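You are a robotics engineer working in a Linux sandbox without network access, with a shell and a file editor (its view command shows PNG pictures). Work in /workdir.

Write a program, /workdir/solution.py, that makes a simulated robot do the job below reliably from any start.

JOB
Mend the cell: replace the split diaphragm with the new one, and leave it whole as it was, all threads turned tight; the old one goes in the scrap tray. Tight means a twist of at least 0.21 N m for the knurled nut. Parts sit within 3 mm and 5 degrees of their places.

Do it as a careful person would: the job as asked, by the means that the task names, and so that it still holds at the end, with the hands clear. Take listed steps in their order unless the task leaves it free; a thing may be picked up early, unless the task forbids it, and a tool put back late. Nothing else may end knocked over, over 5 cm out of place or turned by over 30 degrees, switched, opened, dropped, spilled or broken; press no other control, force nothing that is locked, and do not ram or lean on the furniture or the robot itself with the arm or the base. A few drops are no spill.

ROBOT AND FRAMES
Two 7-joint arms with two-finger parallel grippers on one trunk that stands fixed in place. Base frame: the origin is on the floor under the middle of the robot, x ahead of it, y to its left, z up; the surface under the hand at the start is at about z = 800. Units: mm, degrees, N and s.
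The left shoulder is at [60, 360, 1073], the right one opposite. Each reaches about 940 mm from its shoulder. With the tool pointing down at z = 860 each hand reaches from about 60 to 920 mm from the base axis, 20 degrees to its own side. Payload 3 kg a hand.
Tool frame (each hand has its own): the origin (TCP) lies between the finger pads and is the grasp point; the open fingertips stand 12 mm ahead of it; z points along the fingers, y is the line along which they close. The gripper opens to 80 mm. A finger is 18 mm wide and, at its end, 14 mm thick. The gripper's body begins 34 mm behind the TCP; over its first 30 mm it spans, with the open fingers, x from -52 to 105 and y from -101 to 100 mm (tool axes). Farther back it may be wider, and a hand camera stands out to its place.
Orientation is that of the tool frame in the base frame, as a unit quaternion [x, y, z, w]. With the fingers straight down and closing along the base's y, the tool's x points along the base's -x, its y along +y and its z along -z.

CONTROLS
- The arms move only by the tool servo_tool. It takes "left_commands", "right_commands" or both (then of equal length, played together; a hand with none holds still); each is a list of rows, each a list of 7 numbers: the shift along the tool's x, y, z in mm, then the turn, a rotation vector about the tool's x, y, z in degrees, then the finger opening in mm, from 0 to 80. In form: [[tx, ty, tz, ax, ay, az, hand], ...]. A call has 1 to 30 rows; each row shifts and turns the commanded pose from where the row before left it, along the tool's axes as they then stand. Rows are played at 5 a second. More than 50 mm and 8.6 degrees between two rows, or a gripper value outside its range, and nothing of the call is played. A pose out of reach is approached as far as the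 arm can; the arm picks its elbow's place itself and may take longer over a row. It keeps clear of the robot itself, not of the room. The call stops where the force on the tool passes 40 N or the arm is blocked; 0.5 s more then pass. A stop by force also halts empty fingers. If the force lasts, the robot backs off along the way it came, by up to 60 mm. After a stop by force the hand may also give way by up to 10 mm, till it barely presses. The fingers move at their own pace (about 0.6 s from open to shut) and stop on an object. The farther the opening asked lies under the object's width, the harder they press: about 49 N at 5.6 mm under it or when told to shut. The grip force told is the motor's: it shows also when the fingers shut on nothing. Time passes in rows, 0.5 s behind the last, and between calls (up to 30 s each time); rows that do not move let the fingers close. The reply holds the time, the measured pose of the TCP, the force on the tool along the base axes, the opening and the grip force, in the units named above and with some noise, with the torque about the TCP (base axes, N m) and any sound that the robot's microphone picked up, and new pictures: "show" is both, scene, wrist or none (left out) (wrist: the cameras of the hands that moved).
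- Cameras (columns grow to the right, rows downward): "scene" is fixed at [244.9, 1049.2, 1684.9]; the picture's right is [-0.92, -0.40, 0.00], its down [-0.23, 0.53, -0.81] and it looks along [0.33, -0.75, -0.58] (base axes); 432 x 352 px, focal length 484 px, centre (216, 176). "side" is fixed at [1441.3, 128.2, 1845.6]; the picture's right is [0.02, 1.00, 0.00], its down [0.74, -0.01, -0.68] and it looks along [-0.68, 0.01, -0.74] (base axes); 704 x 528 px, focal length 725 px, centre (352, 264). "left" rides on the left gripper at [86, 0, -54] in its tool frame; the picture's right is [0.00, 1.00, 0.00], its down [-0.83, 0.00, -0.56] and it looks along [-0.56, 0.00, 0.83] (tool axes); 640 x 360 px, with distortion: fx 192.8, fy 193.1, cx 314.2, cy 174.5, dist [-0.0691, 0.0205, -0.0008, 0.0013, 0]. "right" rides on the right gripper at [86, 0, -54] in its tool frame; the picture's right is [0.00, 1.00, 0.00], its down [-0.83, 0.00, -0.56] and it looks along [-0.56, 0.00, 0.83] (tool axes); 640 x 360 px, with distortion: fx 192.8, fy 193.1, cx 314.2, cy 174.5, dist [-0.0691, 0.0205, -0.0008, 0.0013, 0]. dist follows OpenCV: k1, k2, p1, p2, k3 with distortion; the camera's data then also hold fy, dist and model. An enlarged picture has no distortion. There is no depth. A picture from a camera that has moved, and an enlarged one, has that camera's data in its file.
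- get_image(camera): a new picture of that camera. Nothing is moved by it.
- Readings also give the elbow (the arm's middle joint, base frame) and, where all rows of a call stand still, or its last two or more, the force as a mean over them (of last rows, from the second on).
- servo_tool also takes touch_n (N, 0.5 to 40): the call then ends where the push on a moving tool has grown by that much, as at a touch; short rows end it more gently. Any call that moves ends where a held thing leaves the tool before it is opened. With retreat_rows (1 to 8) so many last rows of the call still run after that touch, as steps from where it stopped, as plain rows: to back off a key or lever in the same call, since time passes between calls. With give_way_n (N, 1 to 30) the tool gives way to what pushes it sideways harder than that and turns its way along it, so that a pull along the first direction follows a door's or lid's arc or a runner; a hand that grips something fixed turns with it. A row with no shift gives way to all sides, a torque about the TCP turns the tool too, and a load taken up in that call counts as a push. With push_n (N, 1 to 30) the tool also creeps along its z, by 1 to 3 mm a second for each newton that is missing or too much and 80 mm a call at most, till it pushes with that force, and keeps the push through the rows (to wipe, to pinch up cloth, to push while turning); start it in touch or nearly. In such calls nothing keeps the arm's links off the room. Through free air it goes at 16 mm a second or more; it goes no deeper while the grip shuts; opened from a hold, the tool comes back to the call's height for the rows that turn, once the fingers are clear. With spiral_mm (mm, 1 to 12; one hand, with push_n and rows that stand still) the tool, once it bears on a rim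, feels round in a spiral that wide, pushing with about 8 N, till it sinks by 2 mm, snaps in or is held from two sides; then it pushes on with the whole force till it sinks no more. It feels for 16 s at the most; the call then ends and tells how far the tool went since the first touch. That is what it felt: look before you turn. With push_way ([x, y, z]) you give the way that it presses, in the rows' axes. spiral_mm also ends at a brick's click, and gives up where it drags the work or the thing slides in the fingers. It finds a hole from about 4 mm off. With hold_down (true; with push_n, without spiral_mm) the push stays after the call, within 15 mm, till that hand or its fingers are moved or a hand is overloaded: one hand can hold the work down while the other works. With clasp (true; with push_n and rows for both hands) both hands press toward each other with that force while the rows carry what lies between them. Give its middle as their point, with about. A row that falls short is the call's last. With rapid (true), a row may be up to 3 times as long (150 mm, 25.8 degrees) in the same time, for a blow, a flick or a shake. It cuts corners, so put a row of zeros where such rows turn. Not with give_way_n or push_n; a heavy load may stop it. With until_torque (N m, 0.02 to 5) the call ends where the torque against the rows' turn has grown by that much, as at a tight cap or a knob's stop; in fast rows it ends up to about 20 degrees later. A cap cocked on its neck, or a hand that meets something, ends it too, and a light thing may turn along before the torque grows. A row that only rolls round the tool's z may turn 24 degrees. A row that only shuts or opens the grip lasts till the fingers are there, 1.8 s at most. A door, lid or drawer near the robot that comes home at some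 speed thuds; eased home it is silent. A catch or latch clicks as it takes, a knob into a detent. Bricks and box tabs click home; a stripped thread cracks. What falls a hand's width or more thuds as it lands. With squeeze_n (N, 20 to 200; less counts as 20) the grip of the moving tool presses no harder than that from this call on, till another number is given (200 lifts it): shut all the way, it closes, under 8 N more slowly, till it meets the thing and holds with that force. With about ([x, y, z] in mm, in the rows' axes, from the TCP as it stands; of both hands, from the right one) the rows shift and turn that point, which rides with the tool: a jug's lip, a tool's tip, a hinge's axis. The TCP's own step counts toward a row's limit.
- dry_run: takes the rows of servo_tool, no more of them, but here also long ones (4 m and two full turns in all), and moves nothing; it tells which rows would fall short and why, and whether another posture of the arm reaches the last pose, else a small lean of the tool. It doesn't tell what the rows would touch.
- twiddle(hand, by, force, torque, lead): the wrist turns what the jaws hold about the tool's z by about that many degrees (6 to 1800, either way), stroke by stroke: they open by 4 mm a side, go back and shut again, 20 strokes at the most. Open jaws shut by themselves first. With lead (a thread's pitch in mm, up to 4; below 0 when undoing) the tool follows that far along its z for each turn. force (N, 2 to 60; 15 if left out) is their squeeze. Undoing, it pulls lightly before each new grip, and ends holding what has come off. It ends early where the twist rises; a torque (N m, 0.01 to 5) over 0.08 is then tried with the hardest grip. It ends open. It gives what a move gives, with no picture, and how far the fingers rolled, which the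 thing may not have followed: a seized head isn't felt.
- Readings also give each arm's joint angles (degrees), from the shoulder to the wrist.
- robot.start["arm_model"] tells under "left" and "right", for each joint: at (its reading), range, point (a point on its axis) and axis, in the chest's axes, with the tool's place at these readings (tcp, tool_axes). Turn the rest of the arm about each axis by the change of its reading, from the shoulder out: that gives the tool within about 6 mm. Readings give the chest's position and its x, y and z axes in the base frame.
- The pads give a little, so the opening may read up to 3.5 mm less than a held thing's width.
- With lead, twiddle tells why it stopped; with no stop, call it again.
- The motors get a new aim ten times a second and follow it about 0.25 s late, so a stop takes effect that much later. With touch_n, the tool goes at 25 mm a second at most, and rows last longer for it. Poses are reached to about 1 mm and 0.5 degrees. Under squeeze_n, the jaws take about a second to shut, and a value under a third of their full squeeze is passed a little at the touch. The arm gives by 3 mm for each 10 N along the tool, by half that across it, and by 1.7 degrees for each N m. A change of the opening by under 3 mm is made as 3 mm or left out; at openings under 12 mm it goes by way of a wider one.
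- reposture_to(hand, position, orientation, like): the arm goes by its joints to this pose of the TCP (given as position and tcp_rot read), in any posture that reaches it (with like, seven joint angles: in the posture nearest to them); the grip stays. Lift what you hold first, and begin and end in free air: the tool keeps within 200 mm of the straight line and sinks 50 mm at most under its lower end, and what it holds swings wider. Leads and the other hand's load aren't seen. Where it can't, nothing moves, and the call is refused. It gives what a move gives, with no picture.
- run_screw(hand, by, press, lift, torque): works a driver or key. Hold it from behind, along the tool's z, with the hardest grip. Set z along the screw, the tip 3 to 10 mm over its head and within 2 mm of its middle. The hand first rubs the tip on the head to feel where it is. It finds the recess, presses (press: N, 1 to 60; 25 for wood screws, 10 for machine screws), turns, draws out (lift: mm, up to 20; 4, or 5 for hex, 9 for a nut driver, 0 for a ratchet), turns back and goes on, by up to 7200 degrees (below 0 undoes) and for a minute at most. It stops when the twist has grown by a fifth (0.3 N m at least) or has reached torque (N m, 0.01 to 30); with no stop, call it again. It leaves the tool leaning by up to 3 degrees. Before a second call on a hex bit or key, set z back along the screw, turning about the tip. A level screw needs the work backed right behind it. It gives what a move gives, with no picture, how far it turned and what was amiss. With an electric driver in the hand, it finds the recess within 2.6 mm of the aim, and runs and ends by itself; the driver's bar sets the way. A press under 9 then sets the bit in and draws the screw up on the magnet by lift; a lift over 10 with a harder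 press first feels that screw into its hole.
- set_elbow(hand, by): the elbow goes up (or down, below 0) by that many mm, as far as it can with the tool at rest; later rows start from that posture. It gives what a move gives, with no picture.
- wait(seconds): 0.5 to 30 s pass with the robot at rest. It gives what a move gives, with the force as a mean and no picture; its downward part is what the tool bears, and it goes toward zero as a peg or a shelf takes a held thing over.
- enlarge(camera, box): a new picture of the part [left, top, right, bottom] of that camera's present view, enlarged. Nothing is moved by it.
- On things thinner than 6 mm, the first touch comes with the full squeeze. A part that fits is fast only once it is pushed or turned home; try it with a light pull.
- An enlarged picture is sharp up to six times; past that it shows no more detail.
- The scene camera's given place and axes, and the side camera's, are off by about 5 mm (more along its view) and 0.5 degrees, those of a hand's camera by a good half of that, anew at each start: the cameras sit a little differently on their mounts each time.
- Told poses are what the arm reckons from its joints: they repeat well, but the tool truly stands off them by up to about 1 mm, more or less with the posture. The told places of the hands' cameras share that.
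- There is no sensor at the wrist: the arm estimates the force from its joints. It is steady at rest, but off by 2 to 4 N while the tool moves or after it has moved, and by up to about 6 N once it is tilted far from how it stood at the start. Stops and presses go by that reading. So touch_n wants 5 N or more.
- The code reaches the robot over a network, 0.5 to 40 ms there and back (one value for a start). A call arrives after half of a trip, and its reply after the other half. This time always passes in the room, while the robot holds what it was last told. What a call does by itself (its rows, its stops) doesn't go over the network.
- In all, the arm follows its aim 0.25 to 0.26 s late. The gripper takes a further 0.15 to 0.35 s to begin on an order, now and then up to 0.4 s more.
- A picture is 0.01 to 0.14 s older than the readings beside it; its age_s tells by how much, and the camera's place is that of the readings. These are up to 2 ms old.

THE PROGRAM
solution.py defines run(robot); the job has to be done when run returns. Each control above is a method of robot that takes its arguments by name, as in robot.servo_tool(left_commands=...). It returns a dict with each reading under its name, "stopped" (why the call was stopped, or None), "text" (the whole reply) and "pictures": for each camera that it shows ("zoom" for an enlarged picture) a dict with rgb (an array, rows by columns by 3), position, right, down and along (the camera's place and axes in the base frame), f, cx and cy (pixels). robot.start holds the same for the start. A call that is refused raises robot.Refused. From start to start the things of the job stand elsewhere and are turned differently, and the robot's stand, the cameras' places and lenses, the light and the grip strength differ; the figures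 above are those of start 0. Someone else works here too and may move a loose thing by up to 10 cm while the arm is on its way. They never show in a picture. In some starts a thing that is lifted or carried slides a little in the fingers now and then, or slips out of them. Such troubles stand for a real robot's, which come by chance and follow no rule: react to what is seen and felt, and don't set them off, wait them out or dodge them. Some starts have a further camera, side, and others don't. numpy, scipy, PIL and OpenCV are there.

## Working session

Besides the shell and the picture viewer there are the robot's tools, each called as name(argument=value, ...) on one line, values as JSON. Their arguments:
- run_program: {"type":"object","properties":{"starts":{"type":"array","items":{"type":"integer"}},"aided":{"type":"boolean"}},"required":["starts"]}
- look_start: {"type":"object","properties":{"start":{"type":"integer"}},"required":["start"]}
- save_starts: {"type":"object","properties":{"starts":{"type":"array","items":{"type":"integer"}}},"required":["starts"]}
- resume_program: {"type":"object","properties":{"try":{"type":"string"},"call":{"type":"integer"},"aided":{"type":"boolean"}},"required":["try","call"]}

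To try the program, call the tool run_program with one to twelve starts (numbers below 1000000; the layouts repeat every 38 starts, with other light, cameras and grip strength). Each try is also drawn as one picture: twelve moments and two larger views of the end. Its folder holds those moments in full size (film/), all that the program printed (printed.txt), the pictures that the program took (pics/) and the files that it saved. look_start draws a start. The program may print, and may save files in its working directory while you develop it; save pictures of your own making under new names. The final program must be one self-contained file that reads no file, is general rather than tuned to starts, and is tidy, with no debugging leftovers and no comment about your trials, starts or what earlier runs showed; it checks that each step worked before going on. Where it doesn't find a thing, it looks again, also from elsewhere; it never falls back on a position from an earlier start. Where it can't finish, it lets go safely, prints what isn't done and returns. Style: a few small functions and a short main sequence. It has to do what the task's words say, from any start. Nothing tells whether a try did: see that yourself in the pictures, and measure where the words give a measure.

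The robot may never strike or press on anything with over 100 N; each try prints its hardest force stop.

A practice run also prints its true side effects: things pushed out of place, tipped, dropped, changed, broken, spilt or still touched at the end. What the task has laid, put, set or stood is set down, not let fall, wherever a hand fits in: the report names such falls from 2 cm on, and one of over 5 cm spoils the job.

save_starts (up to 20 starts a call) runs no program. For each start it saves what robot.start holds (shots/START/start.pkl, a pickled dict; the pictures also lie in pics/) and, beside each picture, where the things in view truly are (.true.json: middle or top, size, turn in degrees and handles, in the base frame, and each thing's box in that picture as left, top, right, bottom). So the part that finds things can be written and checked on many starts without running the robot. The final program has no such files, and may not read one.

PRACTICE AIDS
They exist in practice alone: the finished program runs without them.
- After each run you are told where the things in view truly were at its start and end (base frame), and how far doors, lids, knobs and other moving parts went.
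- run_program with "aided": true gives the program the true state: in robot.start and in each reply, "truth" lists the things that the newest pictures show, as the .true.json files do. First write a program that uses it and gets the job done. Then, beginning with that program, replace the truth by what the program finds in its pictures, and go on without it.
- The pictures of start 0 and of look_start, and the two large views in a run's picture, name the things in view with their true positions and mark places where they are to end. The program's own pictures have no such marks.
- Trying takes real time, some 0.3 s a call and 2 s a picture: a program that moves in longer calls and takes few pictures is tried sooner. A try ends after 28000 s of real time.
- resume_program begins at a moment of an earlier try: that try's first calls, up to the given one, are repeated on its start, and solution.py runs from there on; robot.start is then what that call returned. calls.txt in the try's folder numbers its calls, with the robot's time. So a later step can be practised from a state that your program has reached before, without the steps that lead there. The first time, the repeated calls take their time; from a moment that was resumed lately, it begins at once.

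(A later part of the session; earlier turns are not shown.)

```bash
cd /workdir && wc -l src/*.py && cat src/a_base.py && cat src/c_arm.py
```

```text
  172 src/a_base.py
  231 src/b_vision.py
  154 src/c_arm.py
  438 src/d_job.py
   73 src/z_dbg.py
 1068 total
"""Mends the bursting cell: opens it, scraps the split diaphragm, fits the new one and screws it up tight.

Units are mm, degrees and N. A pose is (x, y, z, roll, pitch, yaw) of a frame whose z points up: a part's frame
lies in the middle of its top, a hand's frame at the TCP, with the hand's camera on its -x side.
"""
from dataclasses import dataclass
from functools import cached_property, partial

import cv2
import numpy as np
from scipy.optimize import least_squares
from scipy.spatial.transform import Rotation

TABLE, PLATE, BODY, BOSS, STUD_TIP = 800, 808, 845, 855, 877.5
DIAPHRAGM_SEAT, FLANGE_SEAT, NUT_SEAT, NUT_LOOSE = 858, 879, 886, 894
TRAY_FLOOR, TRAY_RIM, TRAY_SIZE = 803, 830, (110, 130)
LEAFLET_WIDTH, LEAFLET_HEIGHT, LEAFLET_DEPTH = 420, 265, 147
STUD_CIRCLE, PITCH, THREAD = 54, 1.25, 2200
OVERHEAD, HOVER, FINGERTIP = 1100, 35, 12
TIGHT = 0.26
SLIGHT_LEANS = (0, 6, -6, 12, -12)
LEANS = SLIGHT_LEANS + (20, -20, -30, -40)
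DOWN = Rotation.from_euler('y', 180, degrees=True)

# Colours as bounds on log(red / green), log(green / blue) and log(brightness), each taken against the table's grey.
ORANGE = (0.15, 0.18, -1.5), (0.8, 1.2, 1.0)
RED = (0.3, -0.25, -1.8), (3.0, 0.22, 1.0)
BRASS = (-0.08, 0.08, -1.8), (0.4, 2.0, 1.5)
BROWN = (0.14, 0.08, -2.0), (0.6, 0.7, 1.0)
BLACK = (-0.2, -0.25, -3.0), (0.12, 0.2, -0.25)
STEEL = (-0.15, -0.2, -2.0), (0.15, 0.15, 1.5)


class Setback(Exception):
    """A step went wrong in a way that another try may mend."""


@dataclass(eq=False)
class Part:
    name: str
    arcs: tuple          # round edges in view: radius, depth under the top, middle (0 faces the camera) and span
    width: float         # between the fingers
    height: float
    radius: float        # of the room that it takes up
    colour: tuple
    ears: bool = False   # it has three ears with holes for the studs
    soft: bool = False   # it turns oval between the fingers
    pose: np.ndarray = None
    lost: bool = False

    @property
    def rims(self):
        return [radius for radius, depth, _, _ in self.arcs if depth == 0]


def make_nut():
    return Part('nut', ((4.25, 0, 0, 360), (13.6, 0, 0, 360), (13.8, 12, 0, 140)), 27.5, 20, 14, BRASS)


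def make_flange():
    return Part('flange', ((17.3, 0, 0, 360), (23.5, 0, 0, 360)), 48, 21, 68, STEEL, ears=True)


def make_diaphragm(name, colour, soft):
    return Part(name, ((26.2, 0, 180, 180), (27, 11, 0, 160)), 54, 11, 27, colour, soft=soft)


# Geometry

def attitude(pose):
    return Rotation.from_euler('xyz', pose[..., 3:], degrees=True)


def placed(points, pose):
    """Points given in the frame of a pose, in the base frame."""
    return points @ attitude(pose).as_matrix().T + pose[:3]


def relative(pose, frame):
    """A pose as it stands in the frame of another."""
    back = attitude(frame).inv()
    return np.r_[back.apply(pose[:3] - frame[:3]), (back * attitude(pose)).as_euler('xyz', degrees=True)]


def level_pose(point, height, yaw=0):
    return np.array([point[0], point[1], height, 0, 0, yaw], float)


def raised(pose, by):
    return pose + [0, 0, by, 0, 0, 0]


def wrap(angle, period=360):
    return (angle + period / 2) % period - period / 2


def heading(angle):
    angle = np.radians(angle)
    return np.stack([np.cos(angle), np.sin(angle), np.zeros_like(angle)], -1)


def apart(first, second):
    return np.linalg.norm(first[..., :2] - second[..., :2], axis=-1)


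def three_around(pose):
    return pose[:3] + STUD_CIRCLE * heading(pose[5] + np.array([0, 120, 240]))


def ring(radius, centre=(0, 0, 0), middle=0, span=360):
    """Points of a level arc, each paired with a close neighbour that gives the arc's direction there."""
    count = int(np.sqrt(radius) * span / 25)
    angles = middle + span * ((np.arange(count) + 0.5) / count - 0.5)
    return np.asarray(centre) + radius * heading(angles[:, None] + [0, 0.1])


def outline(part, facing=0):
    """The round edges of a part, in its frame, that a camera lying in the direction `facing` sees."""
    edges = [ring(radius, (0, 0, -depth), facing + middle, span) for radius, depth, middle, span in part.arcs]
    if part.ears:
        for angle in (0, 120, 240):
            ear = STUD_CIRCLE * heading(angle) - [0, 0, 13]
            edges += [ring(4.7, ear), ring(13.6, ear, angle, 200)]
    return np.vstack(edges)


def sheet(corner, along, across, step):
    """A grid of points over a parallelogram."""
    first, second = (np.linspace(0, np.array(side), int(np.linalg.norm(side) / step) + 2) for side in (along, across))
    return (corner + first[:, None] + second).reshape(-1, 3)


def border(length, width):
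    """Points along the edge of a level rectangle about the origin."""
    corners = np.array([[1, 1, 0], [-1, 1, 0], [-1, -1, 0], [1, -1, 0], [1, 1, 0]]) * [length / 2, width / 2, 0]
    return np.linspace(corners[:-1], corners[1:], 24).reshape(-1, 3)


def nominal_grip(lean, depth=9):
    """Pose of the hand in a part's frame when the fingertips reach `depth` down its sides."""
    sine, cosine = np.sin(np.radians(lean)), np.cos(np.radians(lean))
    return np.array([-FINGERTIP * sine, 0, FINGERTIP * cosine + 9 * abs(sine) - depth, 0, -lean, 0])


def hand_poses(top, grip, yaws):
    """Poses of a hand that has this grip on a level part at `top`, with the part turned to each of the yaws."""
    yaws = np.asarray(yaws, float)
    poses = np.tile(grip, (len(yaws), 1))
    poses[:, :3] = top[:3] + grip[0] * heading(yaws) + grip[1] * heading(yaws + 90) + [0, 0, grip[2]]
    poses[:, 5] += yaws
    return poses


def clearance(poses, points, gap, load=None):
    """For each pose, the distance (40 at most) from the points to the hand, opened by `gap`, and to its load."""
    boxes = [[(-9, gap / 2, -FINGERTIP), (9, gap / 2 + 14, 6)],
             [(-10, gap / 2, 6), (10, gap / 2 + 21, 17)],
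             [(-11, gap / 2, 17), (11, gap / 2 + 26, 34)],
             [(-32, 0, 34), (32, 104, 100)],
             [(30, 0, 50), (52, 20, 90)],
             [(-117, 0, 43), (-30, 24, 100)],
             [(-60, 0, 100), (60, 60, 320)]]
    if load:
        boxes.append([(-load.radius, 0, -load.height - 6), (load.radius, load.radius, 0)])
    low, high = np.array(boxes, float).transpose(1, 0, 2)[:, :, None]
    result = []
    for pose, axes in zip(poses, attitude(poses).as_matrix()):
        local = (points - pose[:3]) @ axes
        local = local[np.abs(local[:, :2]).max(1) < 160]
        local[:, 1] = np.abs(local[:, 1])
        result.append(np.linalg.norm(np.maximum(np.maximum(low - local, local - high), 0), axis=2).min(initial=40))
    return np.array(result)


# The arms

class Arm:
    """One arm with its gripper and camera. `aim` is the pose that it was last told to take."""

    def __init__(self, robot, side):
        start, picture = robot.start, robot.start['pictures'][side]
        self.robot, self.side, self.reading = robot, side, start
        self.shoulder = start['chest position'] + np.dot(start['arm_model'][side]['point'][0], start['chest axes'])
        self.home = level_pose(self.shoulder * [1, 1.4, 1] + [320, 0, 0], OVERHEAD + 30)
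        self.level = 0.0   # how much higher the arm reads the cell than the heights above have it
        self.aim, self.gap = self.pose(), 80.0
        self.load = self.grip = None
        self.mount, self.grey = np.zeros(6), np.median(picture['rgb'][:150, 160:480], (0, 1))
        axes = attitude(self.aim).as_matrix()
        self.camera = View({**picture, 'position': (picture['position'] - self.aim[:3]) @ axes,
                            **{name: picture[name] @ axes for name in ('right', 'down', 'along')}}, self.mount)

    def read(self, name):
        return self.reading[f'{self.side}_{name}']

    def pose(self):
        position = np.array(self.read('position')) - [0, 0, self.level]
        roll, pitch, yaw = (Rotation.from_quat(self.read('tcp_rot')) * DOWN.inv()).as_euler('xyz', degrees=True)
        unwound = self.bearing(position) + self.read('joint angles')[6]
        return np.r_[position, roll, pitch, unwound + wrap(yaw - unwound)]

    def bearing(self, point):
        return np.degrees(np.arctan2(point[1] - self.shoulder[1], point[0] - self.shoulder[0]))

    def yaws(self, point):
        """The yaws that the wrist allows over a point."""
        return self.bearing(point) + np.arange(-186, 91, 6)

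    def overreach(self, poses):
        """How far each pose lies beyond the arm's reach."""
        x, y, z = np.einsum('ni,nij->jn', self.shoulder - poses[:, :3], attitude(poses).as_matrix())
        return np.hypot(np.hypot(x, y) - 88, z - 207) - 711

    def within_reach(self, pose):
        """The pose, drawn in towards the shoulder as far as need be."""
        poses = pose - np.arange(0, 500, 2)[:, None] * np.r_[heading(self.bearing(pose)), 0, 0, 0]
        return poses[np.argmax(self.overreach(poses) < 0)]

    def play(self, rows, **options):
        self.reading = self.robot.servo_tool(**{f'{self.side}_commands': np.asarray(rows, float).tolist()}, **options)

    def follow(self, path, **options):
        """Goes through the poses of a path; False if the touch or the twist asked for in the options ended it early."""
        poses = np.vstack([self.aim, path])
        tool = attitude(poses) * DOWN
        rows = np.c_[tool[:-1].inv().apply(np.diff(poses[:, :3], axis=0)),
                     (tool[:-1].inv() * tool[1:]).as_rotvec(degrees=True), np.full(len(path), self.gap)]
        rapid = np.any((np.linalg.norm(rows[:, 3:6], axis=1) > 8.5) & (np.abs(rows[:, [0, 1, 3, 4]]).max(1) > 1e-6))
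        self.aim = poses[-1]
        for first in range(0, len(rows), 30):
            self.play(rows[first:first + 30], rapid=bool(rapid), **options)
            if self.reading['stopped']:
                line = np.linspace(poses[:-1], poses[1:], 50).reshape(-1, 6)
                self.aim = line[np.linalg.norm(line - self.pose(), axis=1).argmin()]
                break
        self.check_load()
        if self.reading['stopped'] and not options:
            raise Setback(f'the {self.side} arm was stopped on its way')
        if np.linalg.norm(self.pose()[:3] - self.aim[:3]) > 15 and not self.reading['stopped']:
            self.aim = self.pose()
            raise Setback(f'the {self.side} arm fell short')
        return not self.reading['stopped']

    def move(self, *corners, step=40, **options):
        """Goes in straight lines through the corners, with a short halt at each."""
        path = [self.aim]
        for corner in corners:
            change = np.abs(corner - path[-1])
            count = int(max(np.linalg.norm(change[:3]) / step, change[3:5].sum() / 5, change[5] / 18)) + 1
            path += [*np.linspace(path[-1], corner, count + 1)[1:], corner]
        return self.follow(path[1:], **options)

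    def swing(self, top, grip, yaw, step=24, hop=0):
        """Turns about the upright through `top`, till the hand has this grip on a part that lies there at `yaw`."""
        begin = self.aim[5] - grip[5]
        path = hand_poses(top, grip, np.linspace(begin, yaw, int(abs(yaw - begin) / step) + 2))
        path[:, 2] = np.linspace(self.aim[2], path[-1, 2], len(path))
        self.follow([*raised(path, hop), path[-1]] if hop else path[1:])

    def lower(self, pose, entry=0):
        """Comes down gently to `entry` over a pose, trimming its aim as it goes; False if it touched on the way."""
        for height in (entry + 12, entry + 4, entry):
            if not self.move(raised(pose, height), step=5, touch_n=8):
                return False
            if height > entry:
                self.aim[:3] = self.pose()[:3]
        return True

    def press(self, pose, force):
        """Goes down to a pose and beyond, till it pushes with `force`; gives how far over the pose it then is."""
        self.move(raised(pose, -4 - 0.3 * force), step=2, touch_n=force)
        return self.pose()[2] - pose[2]

    def untwist(self):
        """Lifts an elbow that has swung out, and unwinds a shoulder that has gone round towards its stop."""
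        if abs(self.read('joint angles')[2]) > 30:
            self.reading = self.robot.set_elbow(hand=self.side, by=300)
        self.aim = self.pose()
        if abs(self.read('joint angles')[2]) > 90:
            self.move(self.within_reach(level_pose(self.aim, self.home[2], self.aim[5])))
            self.reading = self.robot.reposture_to(hand=self.side, position=self.home[:3].tolist(), orientation=[0, 1, 0, 0],
                                                   like=self.robot.start[f'{self.side}_joint angles'])
            self.aim = self.pose()

    def set_fingers(self, gap, **options):
        self.gap = gap
        self.play([[0, 0, 0, 0, 0, 0, gap]], **options)

    def feels(self, part):
        return self.read('gripper_force') > 1 and (part.soft or abs(self.read('opening') - part.width) < 4)

    def take(self, part, squeeze=45):
        self.set_fingers(part.width - 9, squeeze_n=squeeze)
        if not self.feels(part):
            part.lost = True
            self.set_fingers(part.width + 14)
            raise Setback(f'the fingers missed the {part.name}')
        self.load = part

    def release(self):
        """Opens the fingers; gives the twist that they were bearing."""
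        part, self.load = self.load, None
        twist = self.read('ft_torque')[2]
        self.set_fingers(part.width + 9)
        return twist - self.read('ft_torque')[2]

    def check_load(self):
        if self.load and not self.feels(self.load):
            part, self.load = self.load, None
            part.pose, part.lost = level_pose(self.pose(), TABLE + part.height, part.pose[5]), True
            raise Setback(f'the {part.name} slipped out of the fingers')

    def look(self, near=None, radius=0):
        """The view of the hand's camera: all of it, or enlarged to what lies within `radius` of a pose."""
        if near is None:
            picture = self.robot.get_image(camera=self.side)['pictures'][self.side]
        else:
            hand = self.pose()
            points = np.vstack([ring(radius, near[:3] - [0, 0, depth])[:, 0] for depth in (-5, 25)])
            pixels = self.camera.project((points - hand[:3]) @ attitude(hand).as_matrix(), self.mount)
            size = np.array(self.camera.picture['rgb'].shape[1::-1])
            half = size / 2 * np.clip((np.ptp(pixels, axis=0) / size).max(), 1 / 6, 0.8)
            middle = np.clip((pixels.min(0) + pixels.max(0)) / 2, half, size - half)
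            box = [int(edge) for edge in (*(middle - half), *(middle + half))]
            picture = self.robot.enlarge(camera=self.side, box=box)['pictures']['zoom']
        return View({**picture, 'position': picture['position'] - np.array([0, 0, self.level])}, self.mount, self.grey)
```

```bash
cd /workdir && cat src/d_job.py
```

```text
# The job

class Bench:
    """What is known of the things on the table, and the ways to handle them."""

    def __init__(self, robot):
        self.arms = self.left, self.right = Arm(robot, 'left'), Arm(robot, 'right')
        self.nuts, self.flange = [make_nut() for _ in range(3)], make_flange()
        self.old, self.new = make_diaphragm('split diaphragm', BROWN, False), make_diaphragm('new diaphragm', BLACK, True)
        self.parts = [*self.nuts, self.flange, self.old, self.new]
        self.cell = self.tray = self.leaflet = None
        self.clutter = []

    # Finding things

    def lookouts(self, arm, centre):
        """Takes the hand high over a place and then over its surroundings, halting at each."""
        for offset in ((-100, 0), (-220, -80), (20, -120), (20, 160), (-140, -280), (-220, 240), (110, 0)):
            self.travel(arm, arm.within_reach(level_pose(centre[:2] + offset, OVERHEAD)))
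            yield arm.look()

    def find_cell(self):
        """Finds the cell and, by its nuts, how the left camera sits and how high the cell stands."""
        arm, centre = self.left, np.array([700.0, 120.0])
        cell = first_found('cell', (sight_cell(view, centre) for view in self.lookouts(arm, centre)))
        views = []
        for height, twist in ((OVERHEAD, 0), (960, 75), (960, -45), (960, -165)):
            self.travel(arm, arm.within_reach(level_pose(cell[:2] - (20, 0), height, arm.bearing(cell) + twist)))
            views.append(arm.look(cell, 80))
        arm.mount, cell = calibrate(views, cell, 9)
        nut = level_pose(min(three_around(cell), key=lambda top: top[0]), NUT_SEAT + FINGERTIP)
        arm.set_fingers(0)
        self.travel(arm, raised(nut, HOVER))
        level = arm.press(nut, 6) if arm.lower(nut, 8) else np.inf
        arm.move(raised(nut, HOVER))
        if abs(level) > 5:
            raise Setback('no nut is felt where one was seen')
        views = [View({**view.picture, 'position': view.picture['position'] - [0, 0, level]}, arm.mount) for view in views]
        arm.mount, self.cell = calibrate(views, cell, 9)
        self.left.level = self.right.level = self.left.level + level
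        for nut, stud in zip(self.nuts, self.studs()):
            nut.pose = stud
        self.flange.pose, self.old.pose = self.seat(FLANGE_SEAT), self.seat(DIAPHRAGM_SEAT)

    def find_surroundings(self):
        """Finds the leaflet, the tray and the new diaphragm, and how the right camera sits."""
        self.left.set_fingers(80)
        self.leaflet = sight_leaflet(next(self.lookouts(self.left, self.cell)), self.cell)
        self.find_tray(self.left, self.lookouts(self.left, self.cell))
        self.search(self.new)
        views = []
        for height in (1040, 960):
            self.travel(self.right, self.vantage(self.right, self.cell, height))
            views.append(self.right.look(self.cell, 80))
        self.right.mount, _ = calibrate(views, self.cell, 0.05)

    def find_tray(self, arm, views):
        self.tray = first_found('scrap tray', (sight_tray(view, self.cell) for view in views))

    def tray_views(self, arm):
        """Views of the tray: from close over where it was, then from all around."""
        self.travel(arm, self.vantage(arm, self.tray, 990))
        yield arm.look()
        yield from self.lookouts(arm, self.tray)

    def search(self, part):
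        """Looks for a part all over the table."""
        others = [other.pose for other in self.parts if other is not part and other.pose is not None and not other.lost]

        def allowed(points):
            behind = (points - self.leaflet[:3]) @ heading(self.leaflet[5] + np.array([0, 90])).T
            free = ((behind[..., 0] < 0) | (np.abs(behind[..., 1]) > LEAFLET_WIDTH / 2)) & (points[..., 0] < 980)
            return free & (apart(points, self.cell) > 70) & np.all([apart(points, pose) > 20 for pose in others], 0)

        def candidates():
            centre = self.cell if part.pose is None else part.pose
            if part.pose is not None:
                self.travel(arm, self.vantage(arm, centre, 1000))
                yield level_pose(centre, BODY, centre[5]), 40, np.arange(TABLE + part.height, 905, 5) - BODY
            for view in self.lookouts(arm, centre):
                for near in likely_places(view, part, centre, allowed):
                    yield level_pose(near, near[2], centre[5]), 15, (0, 8)

        def sighting(near, half, heights):
            view = arm.look(near, part.radius + half)
            pose = sight(view, part, near, half, heights, tilt=3)
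            if pose is None or any(np.linalg.norm(pose[:3] - other[:3]) < 15 for other in others):
                return None
            return pose if view.shows(part.colour, placed(ring(0.4 * part.width), pose)).mean() > 0.3 else None

        arm = self.left
        arm.set_fingers(80)
        part.pose, part.lost = first_found(part.name, (sighting(*candidate) for candidate in candidates())), False

    def confirm(self, arm, part, heights=(0,)):
        """Measures a part where it is thought to lie."""
        pose = sight(arm.look(part.pose, part.radius + 15), part, part.pose, 15, heights)
        if pose is None:
            part.lost = True
            raise Setback(f'the {part.name} is not where it was expected')
        part.pose = pose

    # Planning

    def seat(self, height):
        return level_pose(self.cell, height, self.cell[5])

    def studs(self):
        """The poses of the nuts when they are run down."""
        return [level_pose(top, NUT_SEAT) for top in three_around(self.cell)]

    def leaflet_points(self):
        face = sheet([0, -LEAFLET_WIDTH / 2, 0], [0, LEAFLET_WIDTH, 0], [LEAFLET_DEPTH, 0, LEAFLET_HEIGHT], 12)
        return placed(face, self.leaflet)

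    def obstacles(self, but=None):
        """Points on all that the hand has to keep clear of."""
        points = [np.empty((0, 3)), *self.clutter]
        if self.cell is not None:
            studs = three_around(self.seat(0))
            rings = [ring(67, self.seat(BODY)[:3]), ring(23, self.seat(BOSS)[:3])]
            rings += [ring(radius, stud + [0, 0, top]) for stud in studs for radius, top in ((9, 858), (4, STUD_TIP))]
            fitting = sheet([-8, -102, 833], [16, 0, 0], [0, 35, 0], 8)
            points += [np.vstack(rings)[:, 0], placed(fitting, self.seat(0)), placed(border(170, 178), self.seat(PLATE))]
        if self.leaflet is not None:
            points.append(self.leaflet_points())
        if self.tray is not None:
            points += [placed(border(*np.subtract(TRAY_SIZE, wall)), self.tray) for wall in (0, 8)]
        for part in self.parts:
            if part is not but and part.pose is not None and not part.lost and not self.holder(part):
                points.append(placed(np.vstack([outline(part), ring(part.width / 2)])[:, 0], part.pose))
        return np.vstack(points)

    def holder(self, part):
        return next((arm for arm in self.arms if arm.load is part), None)

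    def rate(self, arm, part, top, grip, yaws=None):
        """The part's yaw at `top` that suits the hand best with this grip, and its cost: infinite if none will do."""
        allowed = arm.yaws(top) - grip[5]
        yaws = allowed if yaws is None else np.array([yaw for yaw in yaws if allowed[0] - 8 < yaw < allowed[-1] + 8])
        poses = hand_poses(top, grip, yaws)
        room, overreach = clearance(poses, self.obstacles(but=part), part.width + 11), arm.overreach(poses)
        cost = np.abs(poses[:, 5] - arm.bearing(top)) / 30 + 60 / np.clip(room, 1, 20) + (overreach > -8)
        cost[(room < 3) | (overreach > 0)] = np.inf
        return yaws[cost.argmin()], cost.min()

    def suits(self, *arguments):
        return np.isfinite(self.rate(*arguments)[1])

    def choose_grip(self, part, tops, arms, leans):
        """The arm and the grip that best suit the part at all of the tops, or None."""
        choices = [(arm, nominal_grip(lean)) for arm in arms for lean in leans]
        costs = [abs(grip[4]) / 2 + sum(self.rate(arm, part, top, grip)[1] for top in tops) for arm, grip in choices]
        return choices[np.argmin(costs)] if np.isfinite(min(costs)) else None

    def vantage(self, arm, target, height):
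        """The pose at this height, in reach and clear, that is closest to standing just short of a target."""
        yaw = arm.bearing(target)
        poses = level_pose(target, height, yaw) - np.arange(20, 500, 10)[:, None] * np.r_[heading(yaw), 0, 0, 0]
        return poses[np.argmax((arm.overreach(poses) < 0) & (clearance(poses, self.obstacles(), 80) > 25))]

    def free_spot(self, part, near):
        """The free place on the table that is closest to `near`."""
        points = grid(level_pose(near, TABLE + part.height), 240, 10).reshape(-1, 3)
        taken = self.obstacles(but=part)
        room = np.array([apart(taken, point).min() for point in points]) - max(part.radius + 20, part.width / 2 + 42)
        cramped = 50 * np.maximum(-room, 0) + 3 * np.maximum(530 - apart(points, self.left.shoulder), 0)
        spot = points[(apart(points, np.asarray(near)) + cramped).argmin()]
        return level_pose(spot, spot[2])

    def stroke(self, stud):
        """The grip on a nut, and the first and last yaw of the longest turn that the left hand can give it."""
        for lean in (0, 5, 8, 12, 16):
            grip, yaws = nominal_grip(lean, 4.9), self.left.yaws(stud)
            poses = hand_poses(stud, grip, yaws)
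            yaws = yaws[(self.left.overreach(poses) < 0) & (clearance(poses, self.leaflet_points(), 40) > 6)]
            longest = max(np.split(yaws, np.flatnonzero(np.diff(yaws) > 7) + 1), key=len)
            if len(longest) > 17:
                return grip, longest[0], longest[-1]
        raise Setback('there is no room to turn a nut')

    # Moving things

    def travel(self, arm, goal):
        """Sends the other arm home, and this one to a pose, as low as it safely can go."""
        for mover, end in [(other, other.home) for other in self.arms if other is not arm] + [(arm, goal)]:
            if np.allclose(mover.aim, end):
                continue
            mover.untwist()
            path, obstacles = np.linspace(mover.aim, end, 25), self.obstacles()
            for height in (880, 930, 980, OVERHEAD):
                path[:, 2] = max(height, mover.aim[2], end[2])
                if clearance(path, obstacles, mover.gap, mover.load).min() > 12:
                    break
            mover.move(mover.within_reach(path[0]), mover.within_reach(path[-1]), end)

    def pick(self, part, arm, grip):
        yaw, _ = self.rate(arm, part, part.pose, grip)
        expected = part.pose
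        self.travel(arm, raised(hand_poses(expected, grip, [yaw])[0], 60))
        arm.set_fingers(part.width + 14)
        self.confirm(arm, part)
        if apart(part.pose, expected) > 5:
            raise Setback(f'the {part.name} has moved')
        if not arm.lower(hand_poses(part.pose, grip, [yaw])[0]):
            raise Setback(f'something is in the way of the {part.name}')
        arm.take(part)
        arm.grip = relative(arm.pose(), level_pose(part.pose, part.pose[2], part.pose[5] if part.ears else yaw))
        if not arm.move(raised(arm.aim, HOVER), step=5, touch_n=20):
            arm.release()
            raise Setback(f'the {part.name} does not come free')

    def fetch(self, part, top, arms, leans=SLIGHT_LEANS):
        """Gets a part into one of the arms, held so as to suit `top`; by way of the table if no grip suits both ends."""
        for _ in range(5):
            arm = self.holder(part)
            if part.lost:
                self.search(part)
            elif arm is None:
                choice = (self.choose_grip(part, [part.pose, top], arms, leans)
                          or self.choose_grip(part, [part.pose], self.arms, LEANS))
                if choice is None:
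                    part.lost = True
                    raise Setback(f'no hand gets at the {part.name}')
                self.pick(part, *choice)
            elif arm in arms and abs(arm.grip[4]) < max(np.abs(leans)) + 6 and self.suits(arm, part, top, arm.grip):
                return arm
            else:
                self.set_down(arm, self.free_spot(part, (500, 0)))
        raise Setback(f'no grip on the {part.name} suits its place')

    def hover(self, arm, top, yaws=None):
        """Carries the arm's load over `top` and measures its grip anew; gives the load's yaw and whether it was seen."""
        part = arm.load
        yaw, cost = self.rate(arm, part, top, arm.grip, yaws)
        if np.isinf(cost):
            raise Setback(f'the {part.name} cannot be brought to its place in this grip')
        self.travel(arm, raised(hand_poses(top, arm.grip, [yaw])[0], HOVER))
        near = level_pose(top, top[2] + HOVER, yaw)
        oval = (arm.read('opening') + 0.3) / part.width if part.soft else 1
        pose = sight(arm.look(near, part.radius + 6), part, near, 10, heights=(0, -3, -6), tilt=6, oval=oval)
        if pose is not None:
            arm.grip = relative(arm.pose(), pose)
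        return yaw, pose is not None

    def let_go(self, arm, pose):
        """Opens the fingers, backs away and checks that the part stays."""
        part = arm.load
        arm.release()
        part.pose = pose
        arm.move(raised(arm.aim, 60), step=20)
        self.confirm(arm, part)

    def set_down(self, arm, top):
        """Sets the arm's load down on a flat place."""
        yaw, _ = self.hover(arm, top)
        pose = hand_poses(top, arm.grip, [yaw])[0]
        height = arm.press(pose, 6) if arm.move(raised(pose, 8), step=5, touch_n=6) else arm.pose()[2] - pose[2]
        if height > 10:
            self.clutter.append(ring(arm.load.radius, top[:3])[:, 0])
            raise Setback(f'something lies where the {arm.load.name} was to go')
        self.let_go(arm, level_pose(top, top[2], yaw))

    def insert(self, arm, top, entry, yaws=None):
        """Lowers the arm's load onto a seat that it first meets `entry` over `top`; gives its yaw there."""
        part = arm.load
        yaw, seen = self.hover(arm, top, yaws)
        if not seen or not self.suits(arm, part, top, arm.grip, [yaw]):
            self.set_down(arm, self.parking(part))
            raise Setback(f'the {part.name} sat badly in the fingers')
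        pose = hand_poses(top, arm.grip, [yaw])[0]
        if arm.lower(pose, entry + 2) and any(arm.press(pose, force) < 1.3 for force in (8, 25)):
            return yaw
        arm.move(raised(pose, HOVER), step=5, touch_n=32)
        raise Setback(f'the {part.name} does not go home')

    # The steps

    def parking(self, part):
        return self.free_spot(part, self.cell[:2] + (-90, 140))

    def lay_aside(self, part):
        spot = self.parking(part)
        self.set_down(self.fetch(part, spot, [self.left]), spot)

    def scrap(self):
        """Lays the split diaphragm in the scrap tray."""
        def floor():
            return level_pose(self.tray, TRAY_FLOOR + self.old.height)

        arm = self.fetch(self.old, floor(), self.arms, SLIGHT_LEANS + (20, -20))
        self.find_tray(arm, self.tray_views(arm))
        self.set_down(arm, floor())
        self.find_tray(arm, self.tray_views(arm))
        if apart(self.old.pose, self.tray) > 35:
            raise Setback('the split diaphragm lies outside the tray')

    def fit(self, part, height, entry):
        """Puts the new diaphragm or the flange on the cell."""
        seat = self.seat(height)
        if part.lost:
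            self.search(part)
        if self.holder(part) or not sits(part, seat):
            arm = self.fetch(part, seat, [self.left])
            yaw = self.insert(arm, seat, entry, seat[5] + np.arange(-360, 361, 360) if part.ears else None)
            self.let_go(arm, level_pose(seat, height, yaw))
        if not sits(part, seat):
            raise Setback(f'the {part.name} does not sit right')

    def go_to_nut(self, stud, grip, yaw):
        pose = hand_poses(stud, grip, [yaw])[0]
        self.travel(self.left, raised(pose, HOVER))
        self.left.set_fingers(37)
        if not self.left.lower(pose):
            raise Setback('the fingers do not get around the nut')

    def unscrew(self, nut, stud):
        """Turns a nut till a light pull lifts it off its stud."""
        arm, (grip, first, last) = self.left, self.stroke(stud)
        if nut.lost:
            self.search(nut)
        if arm.load or apart(nut.pose, stud) > 3:
            return
        lead = (last - first) * PITCH / 360
        self.go_to_nut(stud, grip, first)
        for _ in range(int(1.5 * THREAD / (last - first))):
            arm.take(nut, 200)
            height = arm.pose()[2]
            arm.swing(raised(stud, lead + 2.5), grip, last)
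            if arm.pose()[2] - height > lead + 1.4 and arm.move(raised(arm.aim, 20), step=5, touch_n=10):
                arm.grip = raised(grip, NUT_SEAT - NUT_LOOSE)
                return
            arm.release()
            arm.swing(stud, grip, first, hop=4)
        raise Setback('a nut does not come off')

    def start_nut(self, nut, stud):
        """Sets a nut on its stud and gives it a first turn."""
        arm, (grip, first, last) = self.left, self.stroke(stud)
        loose = level_pose(stud, NUT_LOOSE)
        self.fetch(nut, loose, [arm], [-grip[4]])
        self.insert(arm, loose, 3.5, [last - 3])
        arm.swing(raised(loose, -(last - first) * PITCH / 360 - 1.5), arm.grip, first + 3, step=12)
        self.let_go(arm, loose)

    def screw_on(self, nut, stud):
        """Turns a nut down its stud, in a light grip, till it bears on the flange."""
        arm, (grip, first, last) = self.left, self.stroke(stud)
        if nut.lost:
            self.search(nut)
        if arm.load or apart(nut.pose, stud) > 2:
            self.start_nut(nut, stud)
        lead = (last - first) * PITCH / 360
        self.go_to_nut(raised(stud, lead + 1), grip, last)
        for turned in np.arange(last - first, 1.5 * THREAD, last - first):
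            arm.take(nut, 25)
            arm.swing(stud, grip, first)
            if arm.release() > 0.13 or turned > THREAD - 200:
                nut.pose = stud
                self.confirm(arm, nut, (0, 3, 6))
                if nut.pose[2] < NUT_SEAT + 0.8:
                    return
            arm.swing(raised(stud, lead + (turned < 600)), grip, last, hop=4)
        raise Setback('a nut does not run down')

    def tighten(self, nut, stud):
        """Turns a nut slowly, in a firm grip, till it has twice withstood more than the twist asked for."""
        arm, (grip, first, last) = self.left, self.stroke(stud)
        begin, withstood = min(last, first + 190), 0
        self.go_to_nut(stud, grip, begin)
        for _ in range(12):
            arm.take(nut, 40)
            arm.swing(stud, grip, begin - 45, step=6)
            twist = arm.release()
            _log('TWIST %.2f' % twist)
            withstood += twist > TIGHT
            if withstood == 2:
                return
            arm.swing(stud, grip, begin, hop=4)
        raise Setback('a nut does not come tight')

    def withdraw(self):
        for arm in self.arms:
            self.travel(arm, arm.home)


def sits(part, seat):
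    return np.linalg.norm(part.pose[:3] - seat[:3]) < 2.2 and np.hypot(*part.pose[3:5]) < 3


def first_found(name, sightings):
    pose = next((pose for pose in sightings if pose is not None), None)
    if pose is None:
        raise Setback(f'the {name} is nowhere to be seen')
    return pose


def persist(step, tries=5):
    for left in reversed(range(tries)):
        try:
            return step()
        except Setback as setback:
            if not left:
                raise
            print(f'Trying again: {setback}.')


def plan(bench):
    """The steps of the job, each with its name."""
    yield 'find the cell', bench.find_cell
    yield 'find the tray and the new diaphragm', bench.find_surroundings
    fasteners = list(zip(bench.nuts, bench.studs()))
    for nut, stud in fasteners:
        yield 'undo a nut', partial(bench.unscrew, nut, stud)
        yield 'lay the nut aside', partial(bench.lay_aside, nut)
    yield 'lift the flange off', partial(bench.lay_aside, bench.flange)
    yield 'scrap the split diaphragm', bench.scrap
    yield 'fit the new diaphragm', partial(bench.fit, bench.new, DIAPHRAGM_SEAT, BOSS + 11 - DIAPHRAGM_SEAT)
    yield 'fit the flange', partial(bench.fit, bench.flange, FLANGE_SEAT, STUD_TIP + 21 - FLANGE_SEAT)
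    for nut, stud in fasteners:
        yield 'screw a nut on', partial(bench.screw_on, nut, stud)
    for nut, stud in fasteners:
        yield 'tighten a nut', partial(bench.tighten, nut, stud)


def run(robot):
    bench = Bench(robot)
    for name, step in plan(bench):
        try:
            persist(step)
        except (Setback, robot.Refused) as trouble:
            print(f'Not done: {name}, and all steps after it ({trouble}).')
            break
    else:
        print('The cell is mended.')
    bench.withdraw()
```

```bash
cd /workdir && cat src/b_vision.py
```

```text
# Vision

class View:
    """A picture of a hand's camera. `mount` corrects the told camera pose: three turns and three shifts."""

    def __init__(self, picture, mount, grey=None):
        self.picture, self.mount, self.grey = picture, mount, grey
        self.axes = np.array([picture['right'], picture['down'], picture['along']], float)
        self.eye = picture['position'] + mount[3:] @ self.axes

    @cached_property
    def rgb(self):
        return np.asarray(self.picture['rgb'], np.float32)

    @cached_property
    def smooth(self):
        return cv2.GaussianBlur(self.rgb, (0, 0), 1)

    def project(self, points, mount=None):
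        lens, mount = self.picture, self.mount if mount is None else mount
        local = (points - lens['position']) @ self.axes.T - mount[3:]
        local = local @ Rotation.from_rotvec(mount[:3], degrees=True).as_matrix()
        x, y = np.moveaxis(np.clip(local[..., :2] / np.maximum(local[..., 2:], 1e-3), -3, 3), -1, 0)
        if 'dist' in lens:
            k1, k2, p1, p2, k3 = lens['dist']
            r2 = x * x + y * y
            k = 1 + r2 * (k1 + r2 * (k2 + r2 * k3))
            x, y = x * k + 2 * p1 * x * y + p2 * (r2 + 2 * x * x), y * k + p1 * (r2 + 2 * y * y) + 2 * p2 * x * y
        return np.stack([lens['f'] * x + lens['cx'], lens.get('fy', lens['f']) * y + lens['cy']], -1) - 0.5

    def sample(self, points):
        """The colours seen at a grid of points; NaN outside the picture."""
        return pixels_at(self.rgb, self.project(points))

    def shows(self, colour, points):
        level = np.log(self.sample(points) + 8) - np.log(self.grey + 8)
        tint = np.stack([level[..., 0] - level[..., 1], level[..., 1] - level[..., 2], level.mean(-1)], -1)
        return ((tint > colour[0]) & (tint < colour[1])).all(-1).astype(np.float32)

    def nearest_edges(self, edges, reach, mount):
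        """For each point of an outline: the edge in the picture within `reach` mm, its normal and a weight."""
        pixels, neighbours = np.moveaxis(self.project(edges, mount), 1, 0)
        normals = (neighbours - pixels)[:, ::-1] * [1, -1]
        normals /= np.linalg.norm(normals, axis=1, keepdims=True) + 1e-12
        span = max(2, reach * self.picture['f'] / np.linalg.norm(edges[:, 0] - self.eye, axis=1).mean())
        steps = np.arange(-int(2 * span) - 2, int(2 * span) + 3) / 2
        across = pixels_at(self.smooth, pixels[:, None] + steps[:, None] * normals[:, None], cv2.INTER_CUBIC)
        slope = np.linalg.norm(across[:, 2:] - across[:, :-2], axis=2) / (20 + across.mean((1, 2)))[:, None]
        slope = np.nan_to_num(slope)
        before, here, after = slope[:, :-2], slope[:, 1:-1], slope[:, 2:]
        merit = (here >= before) * (here > after) * here * np.exp(-(steps[2:-2] / span) ** 2)
        best = np.arange(len(edges)), merit.argmax(1)
        offsets = (steps[2:-2] + 0.25 * (before - after) / np.minimum(before - 2 * here + after, -1e-9))[best]
        found = merit[best] > 0.02
        return pixels + np.where(found, offsets, 0)[:, None] * normals, normals, found * np.minimum(1, here[best] / 0.15)


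def pixels_at(image, places, interpolation=cv2.INTER_LINEAR):
    return cv2.remap(image, places.astype(np.float32), None, interpolation, borderValue=(np.nan,) * 3)


def grid(centre, half, step):
    """A level square of points; its rows run along x and its columns along y."""
    offsets = step * np.arange(-int(half / step), int(half / step) + 1)
    return centre[:3] + np.stack(np.meshgrid(offsets, offsets, [0.0], indexing='ij'), -1)[:, :, 0]


def rim_score(view, points, radii):
    """How well round edges of these radii fit about each point of a grid, from -1 to 1."""
    step = np.linalg.norm(points[1, 0] - points[0, 0])
    along_x, along_y = np.gradient(cv2.GaussianBlur(np.log(view.sample(points) + 20), (0, 0), 1), axis=(0, 1))
    field = np.nan_to_num(((along_x + 1j * along_y) ** 2).sum(2))
    field /= np.abs(field) + 0.002
    offsets = grid(np.zeros(3), max(radii) / step + 4, 1) @ [1, 1j, 0]
    bands = [np.exp(-(np.abs(offsets) - radius / step) ** 2) for radius in radii]
    kernel = np.mean([band / band.sum() for band in bands], 0) * np.exp(2j * np.angle(offsets))
    return cv2.filter2D(field.real, -1, kernel.real) + cv2.filter2D(field.imag, -1, kernel.imag)


def band_mean(mask, points, inner, outer):
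    """The mean of a mask between two radii about each point of a grid."""
    step = points[1, 0, 0] - points[0, 0, 0]
    distance = np.linalg.norm(grid(np.zeros(3), outer, step), axis=2)
    band = ((distance >= inner) & (distance <= outer)).astype(np.float32)
    return cv2.filter2D(mask, -1, band / band.sum())


def peaks(points, score, count, spacing):
    """The points of a grid with the highest scores, at least `spacing` from each other."""
    score, found = score.copy(), []
    for _ in range(count):
        found.append(points[np.unravel_index(score.argmax(), score.shape)])
        score[apart(points, found[-1]) < spacing] = -np.inf
    return found


def best_triangle(points, score, yaws):
    """The pose at which three peaks of the score stand around it as the studs do, and their mean score."""
    step = points[1, 0, 0] - points[0, 0, 0]
    score = cv2.dilate(score, np.ones((2 * int(2.5 / step) + 1,) * 2))
    totals = []
    for yaw in yaws:
        shifts = np.round(three_around(level_pose((0, 0), 0, yaw))[:, :2] / step).astype(int)
        totals.append(np.mean([np.roll(score, -shift, (0, 1)) for shift in shifts], 0))
    turn, row, column = np.unravel_index(np.argmax(totals), np.shape(totals))
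    return level_pose(points[row, column], points[0, 0, 2], yaws[turn]), totals[turn][row, column]


def fit(views, model, guess, leeway, reaches=(2.5, 1.5, 1, 0.6, 0.4, 0.4)):
    """Draws a model onto the edges in the views; gives its values and the share of its outline that was found.

    model(values) gives the outline and the camera's mount; `leeway` is how far each value is likely to be off.
    """
    values, stiffness = np.array(guess, float), 1 / np.square(leeway)
    for reach in reaches:
        edges, mount = model(values)
        matches = [view.nearest_edges(edges, reach, mount) for view in views]
        targets, normals, strength = (np.concatenate(column) for column in zip(*matches))

        def misses(trial):
            edges, mount = model(trial)
            return ((np.concatenate([view.project(edges[:, 0], mount) for view in views]) - targets) * normals).sum(1)

        miss, change = misses(values), np.zeros(len(values))
        slopes = np.stack([(misses(values + 0.01 * unit) - miss) / 0.01 for unit in np.eye(len(values))], 1)
        for scale in np.maximum(0.5, 2 * reach * 0.8 ** np.arange(12)):
            weighted = slopes.T * strength / (1 + ((miss + slopes @ change) / scale) ** 2) ** 2
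            change = np.linalg.solve(weighted @ slopes + np.diag(stiffness),
                                     -weighted @ miss - (values - guess) * stiffness)
        values += change
    return values, np.mean((np.abs(miss + slopes @ change) < 1) & (strength > 0))


def ear_yaw(view, top, near):
    """The flange's yaw, by its three holes: of the three that look alike, the one closest to `near`."""
    points = grid(top - [0, 0, 13], 75, 0.5)
    score = cv2.dilate(rim_score(view, points, (4.7, 13.6)), np.ones((5, 5)))
    yaws = near + np.arange(-60, 60)
    holes = np.round(STUD_CIRCLE * heading(yaws[:, None] + [0, 120, 240]) / 0.5).astype(int) + len(points) // 2
    return yaws[score[holes[..., 0], holes[..., 1]].sum(1).argmax()]


def sight(view, part, near, half, heights=(0,), tilt=1, oval=1):
    """The pose of a part that lies within `half` of `near`, or None if the view doesn't show it there."""
    results = []
    for height in heights:
        points = grid(np.zeros(3), half + part.rims[-1] + 3, 0.4) * [1, oval, 1]
        points = placed(points, level_pose(near, near[2] + height, near[5] * (oval < 1)))
        score = np.where(apart(points, near) < half, rim_score(view, points, part.rims), -1)
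        for top in peaks(points, score, 3, 3):
            yaw = ear_yaw(view, top, near[5]) if part.ears else near[5]
            edges = outline(part, np.degrees(np.arctan2(*(view.eye - top)[1::-1])) - yaw) * [1, oval, 1]
            results.append(fit([view], lambda pose: (placed(edges, pose), view.mount),
                               level_pose(top, top[2], yaw), (3, 3, 2, tilt, tilt, 3 if part.ears else 0.01)))
    pose, share = max(results, key=lambda result: result[1])
    return pose if share > 0.55 else None


def likely_places(view, part, centre, allowed):
    """The three places on the table that look most like the part in a wide view."""
    points = grid(level_pose(centre, TABLE + part.height), 450, 1.5)
    colour = band_mean(view.shows(part.colour, points), points, 0, part.rims[-1])
    score = np.maximum(rim_score(view, points, part.rims), 0) * (0.2 + colour) * allowed(points)
    return [level_pose(top, top[2]) for top in peaks(points, score, 3, 40)]


def sight_nuts(view, near):
    """The pose of the cell by its three nuts, their tops and how well they show."""
    points = grid(level_pose(near, NUT_SEAT), 110, 0.5)
    score = rim_score(view, points, make_nut().rims)
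    cell, merit = best_triangle(points, score, near[5] + np.arange(-60, 60, 3))
    tops = [peaks(points, np.where(apart(points, top) < 8, score, -1), 1, 1)[0] for top in three_around(cell)]
    return cell, np.array(tops), merit


def sight_cell(view, centre):
    """The rough pose of the cell: of the orange patches as large as its plate, the one that shows three nuts."""
    points = grid(level_pose(centre, PLATE), 450, 3)
    orange = view.shows(ORANGE, points)
    score = band_mean(orange, points, 60, 95) - band_mean(orange, points, 125, 150)
    cell, _, merit = max((sight_nuts(view, level_pose(point, NUT_SEAT)) for point in peaks(points, score, 5, 100)),
                         key=lambda result: result[2])
    return cell if merit > 0.45 else None


def calibrate(views, cell, cell_leeway):
    """The camera's mount and the cell's pose that together explain the nuts in all views."""
    guess, leeway = np.r_[np.zeros(6), cell[[0, 1, 5]]], np.r_[[0.5] * 3, [4] * 3, [cell_leeway] * 3]
    seen = np.array([view.project(sight_nuts(view, cell)[1]) for view in views])
    rims = np.vstack([ring(radius) for radius in make_nut().rims])

    def tops(values):
        return three_around(level_pose(values[6:], NUT_SEAT, values[8]))

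    def misses(values):
        pixels = np.array([view.project(tops(values), values[:6]) for view in views])
        return np.r_[(pixels - seen).ravel(), (values - guess) / leeway]

    rough = least_squares(misses, guess, loss='soft_l1').x
    values, share = fit(views, lambda values: (np.vstack([rims + top for top in tops(values)]), values[:6]),
                        rough, leeway, (1, 0.6, 0.4, 0.4))
    if share < 0.5:
        raise Setback('the nuts do not show clearly')
    return values[:6], level_pose(values[6:], NUT_SEAT, values[8])


def sight_tray(view, centre):
    """The pose of the scrap tray's rim: the red patch of its size that shows at both its rim's and its foot's height."""
    points = grid(level_pose(centre, TRAY_RIM), 550, 2)
    red = view.shows(RED, points) * view.shows(RED, points - [0, 0, TRAY_RIM - TABLE - 2])
    red = cv2.morphologyEx(red.astype(np.uint8), cv2.MORPH_CLOSE, np.ones((5, 5)))
    for contour in cv2.findContours(red, cv2.RETR_EXTERNAL, cv2.CHAIN_APPROX_NONE)[0]:
        middle, sides, yaw = cv2.minAreaRect(points[contour[:, 0, 1], contour[:, 0, 0], :2].astype(np.float32))
        if np.abs(np.sort(sides) - TRAY_SIZE).max() < 14:
            return level_pose(middle, TRAY_RIM, yaw + 90 * (sides[0] > sides[1]))
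    return None


def sight_leaflet(view, cell):
    """The pose of the middle of the leaflet's lower edge, which shows as a long dark line behind the cell."""
    back, sideways = np.arange(80, 320, 2.0), np.arange(-450, 451, 3.0)
    results = []
    for yaw in np.arange(-35, 36):
        points = level_pose(cell, TABLE + 1)[:3] + back[:, None, None] * heading(yaw) + sideways[:, None] * heading(yaw + 90)
        light = np.log(view.sample(points).mean(2) + 8)
        line = np.clip(np.nan_to_num(np.minimum(light[:-8], light[8:]) - light[4:-4]), 0, 0.3)
        score = cv2.blur(line, (LEAFLET_WIDTH // 3, 1), borderType=cv2.BORDER_CONSTANT)
        results.append((score.max(), level_pose(peaks(points[4:-4], score, 1, 1)[0], TABLE, yaw)))
    return max(results, key=lambda result: result[0])[1]
```

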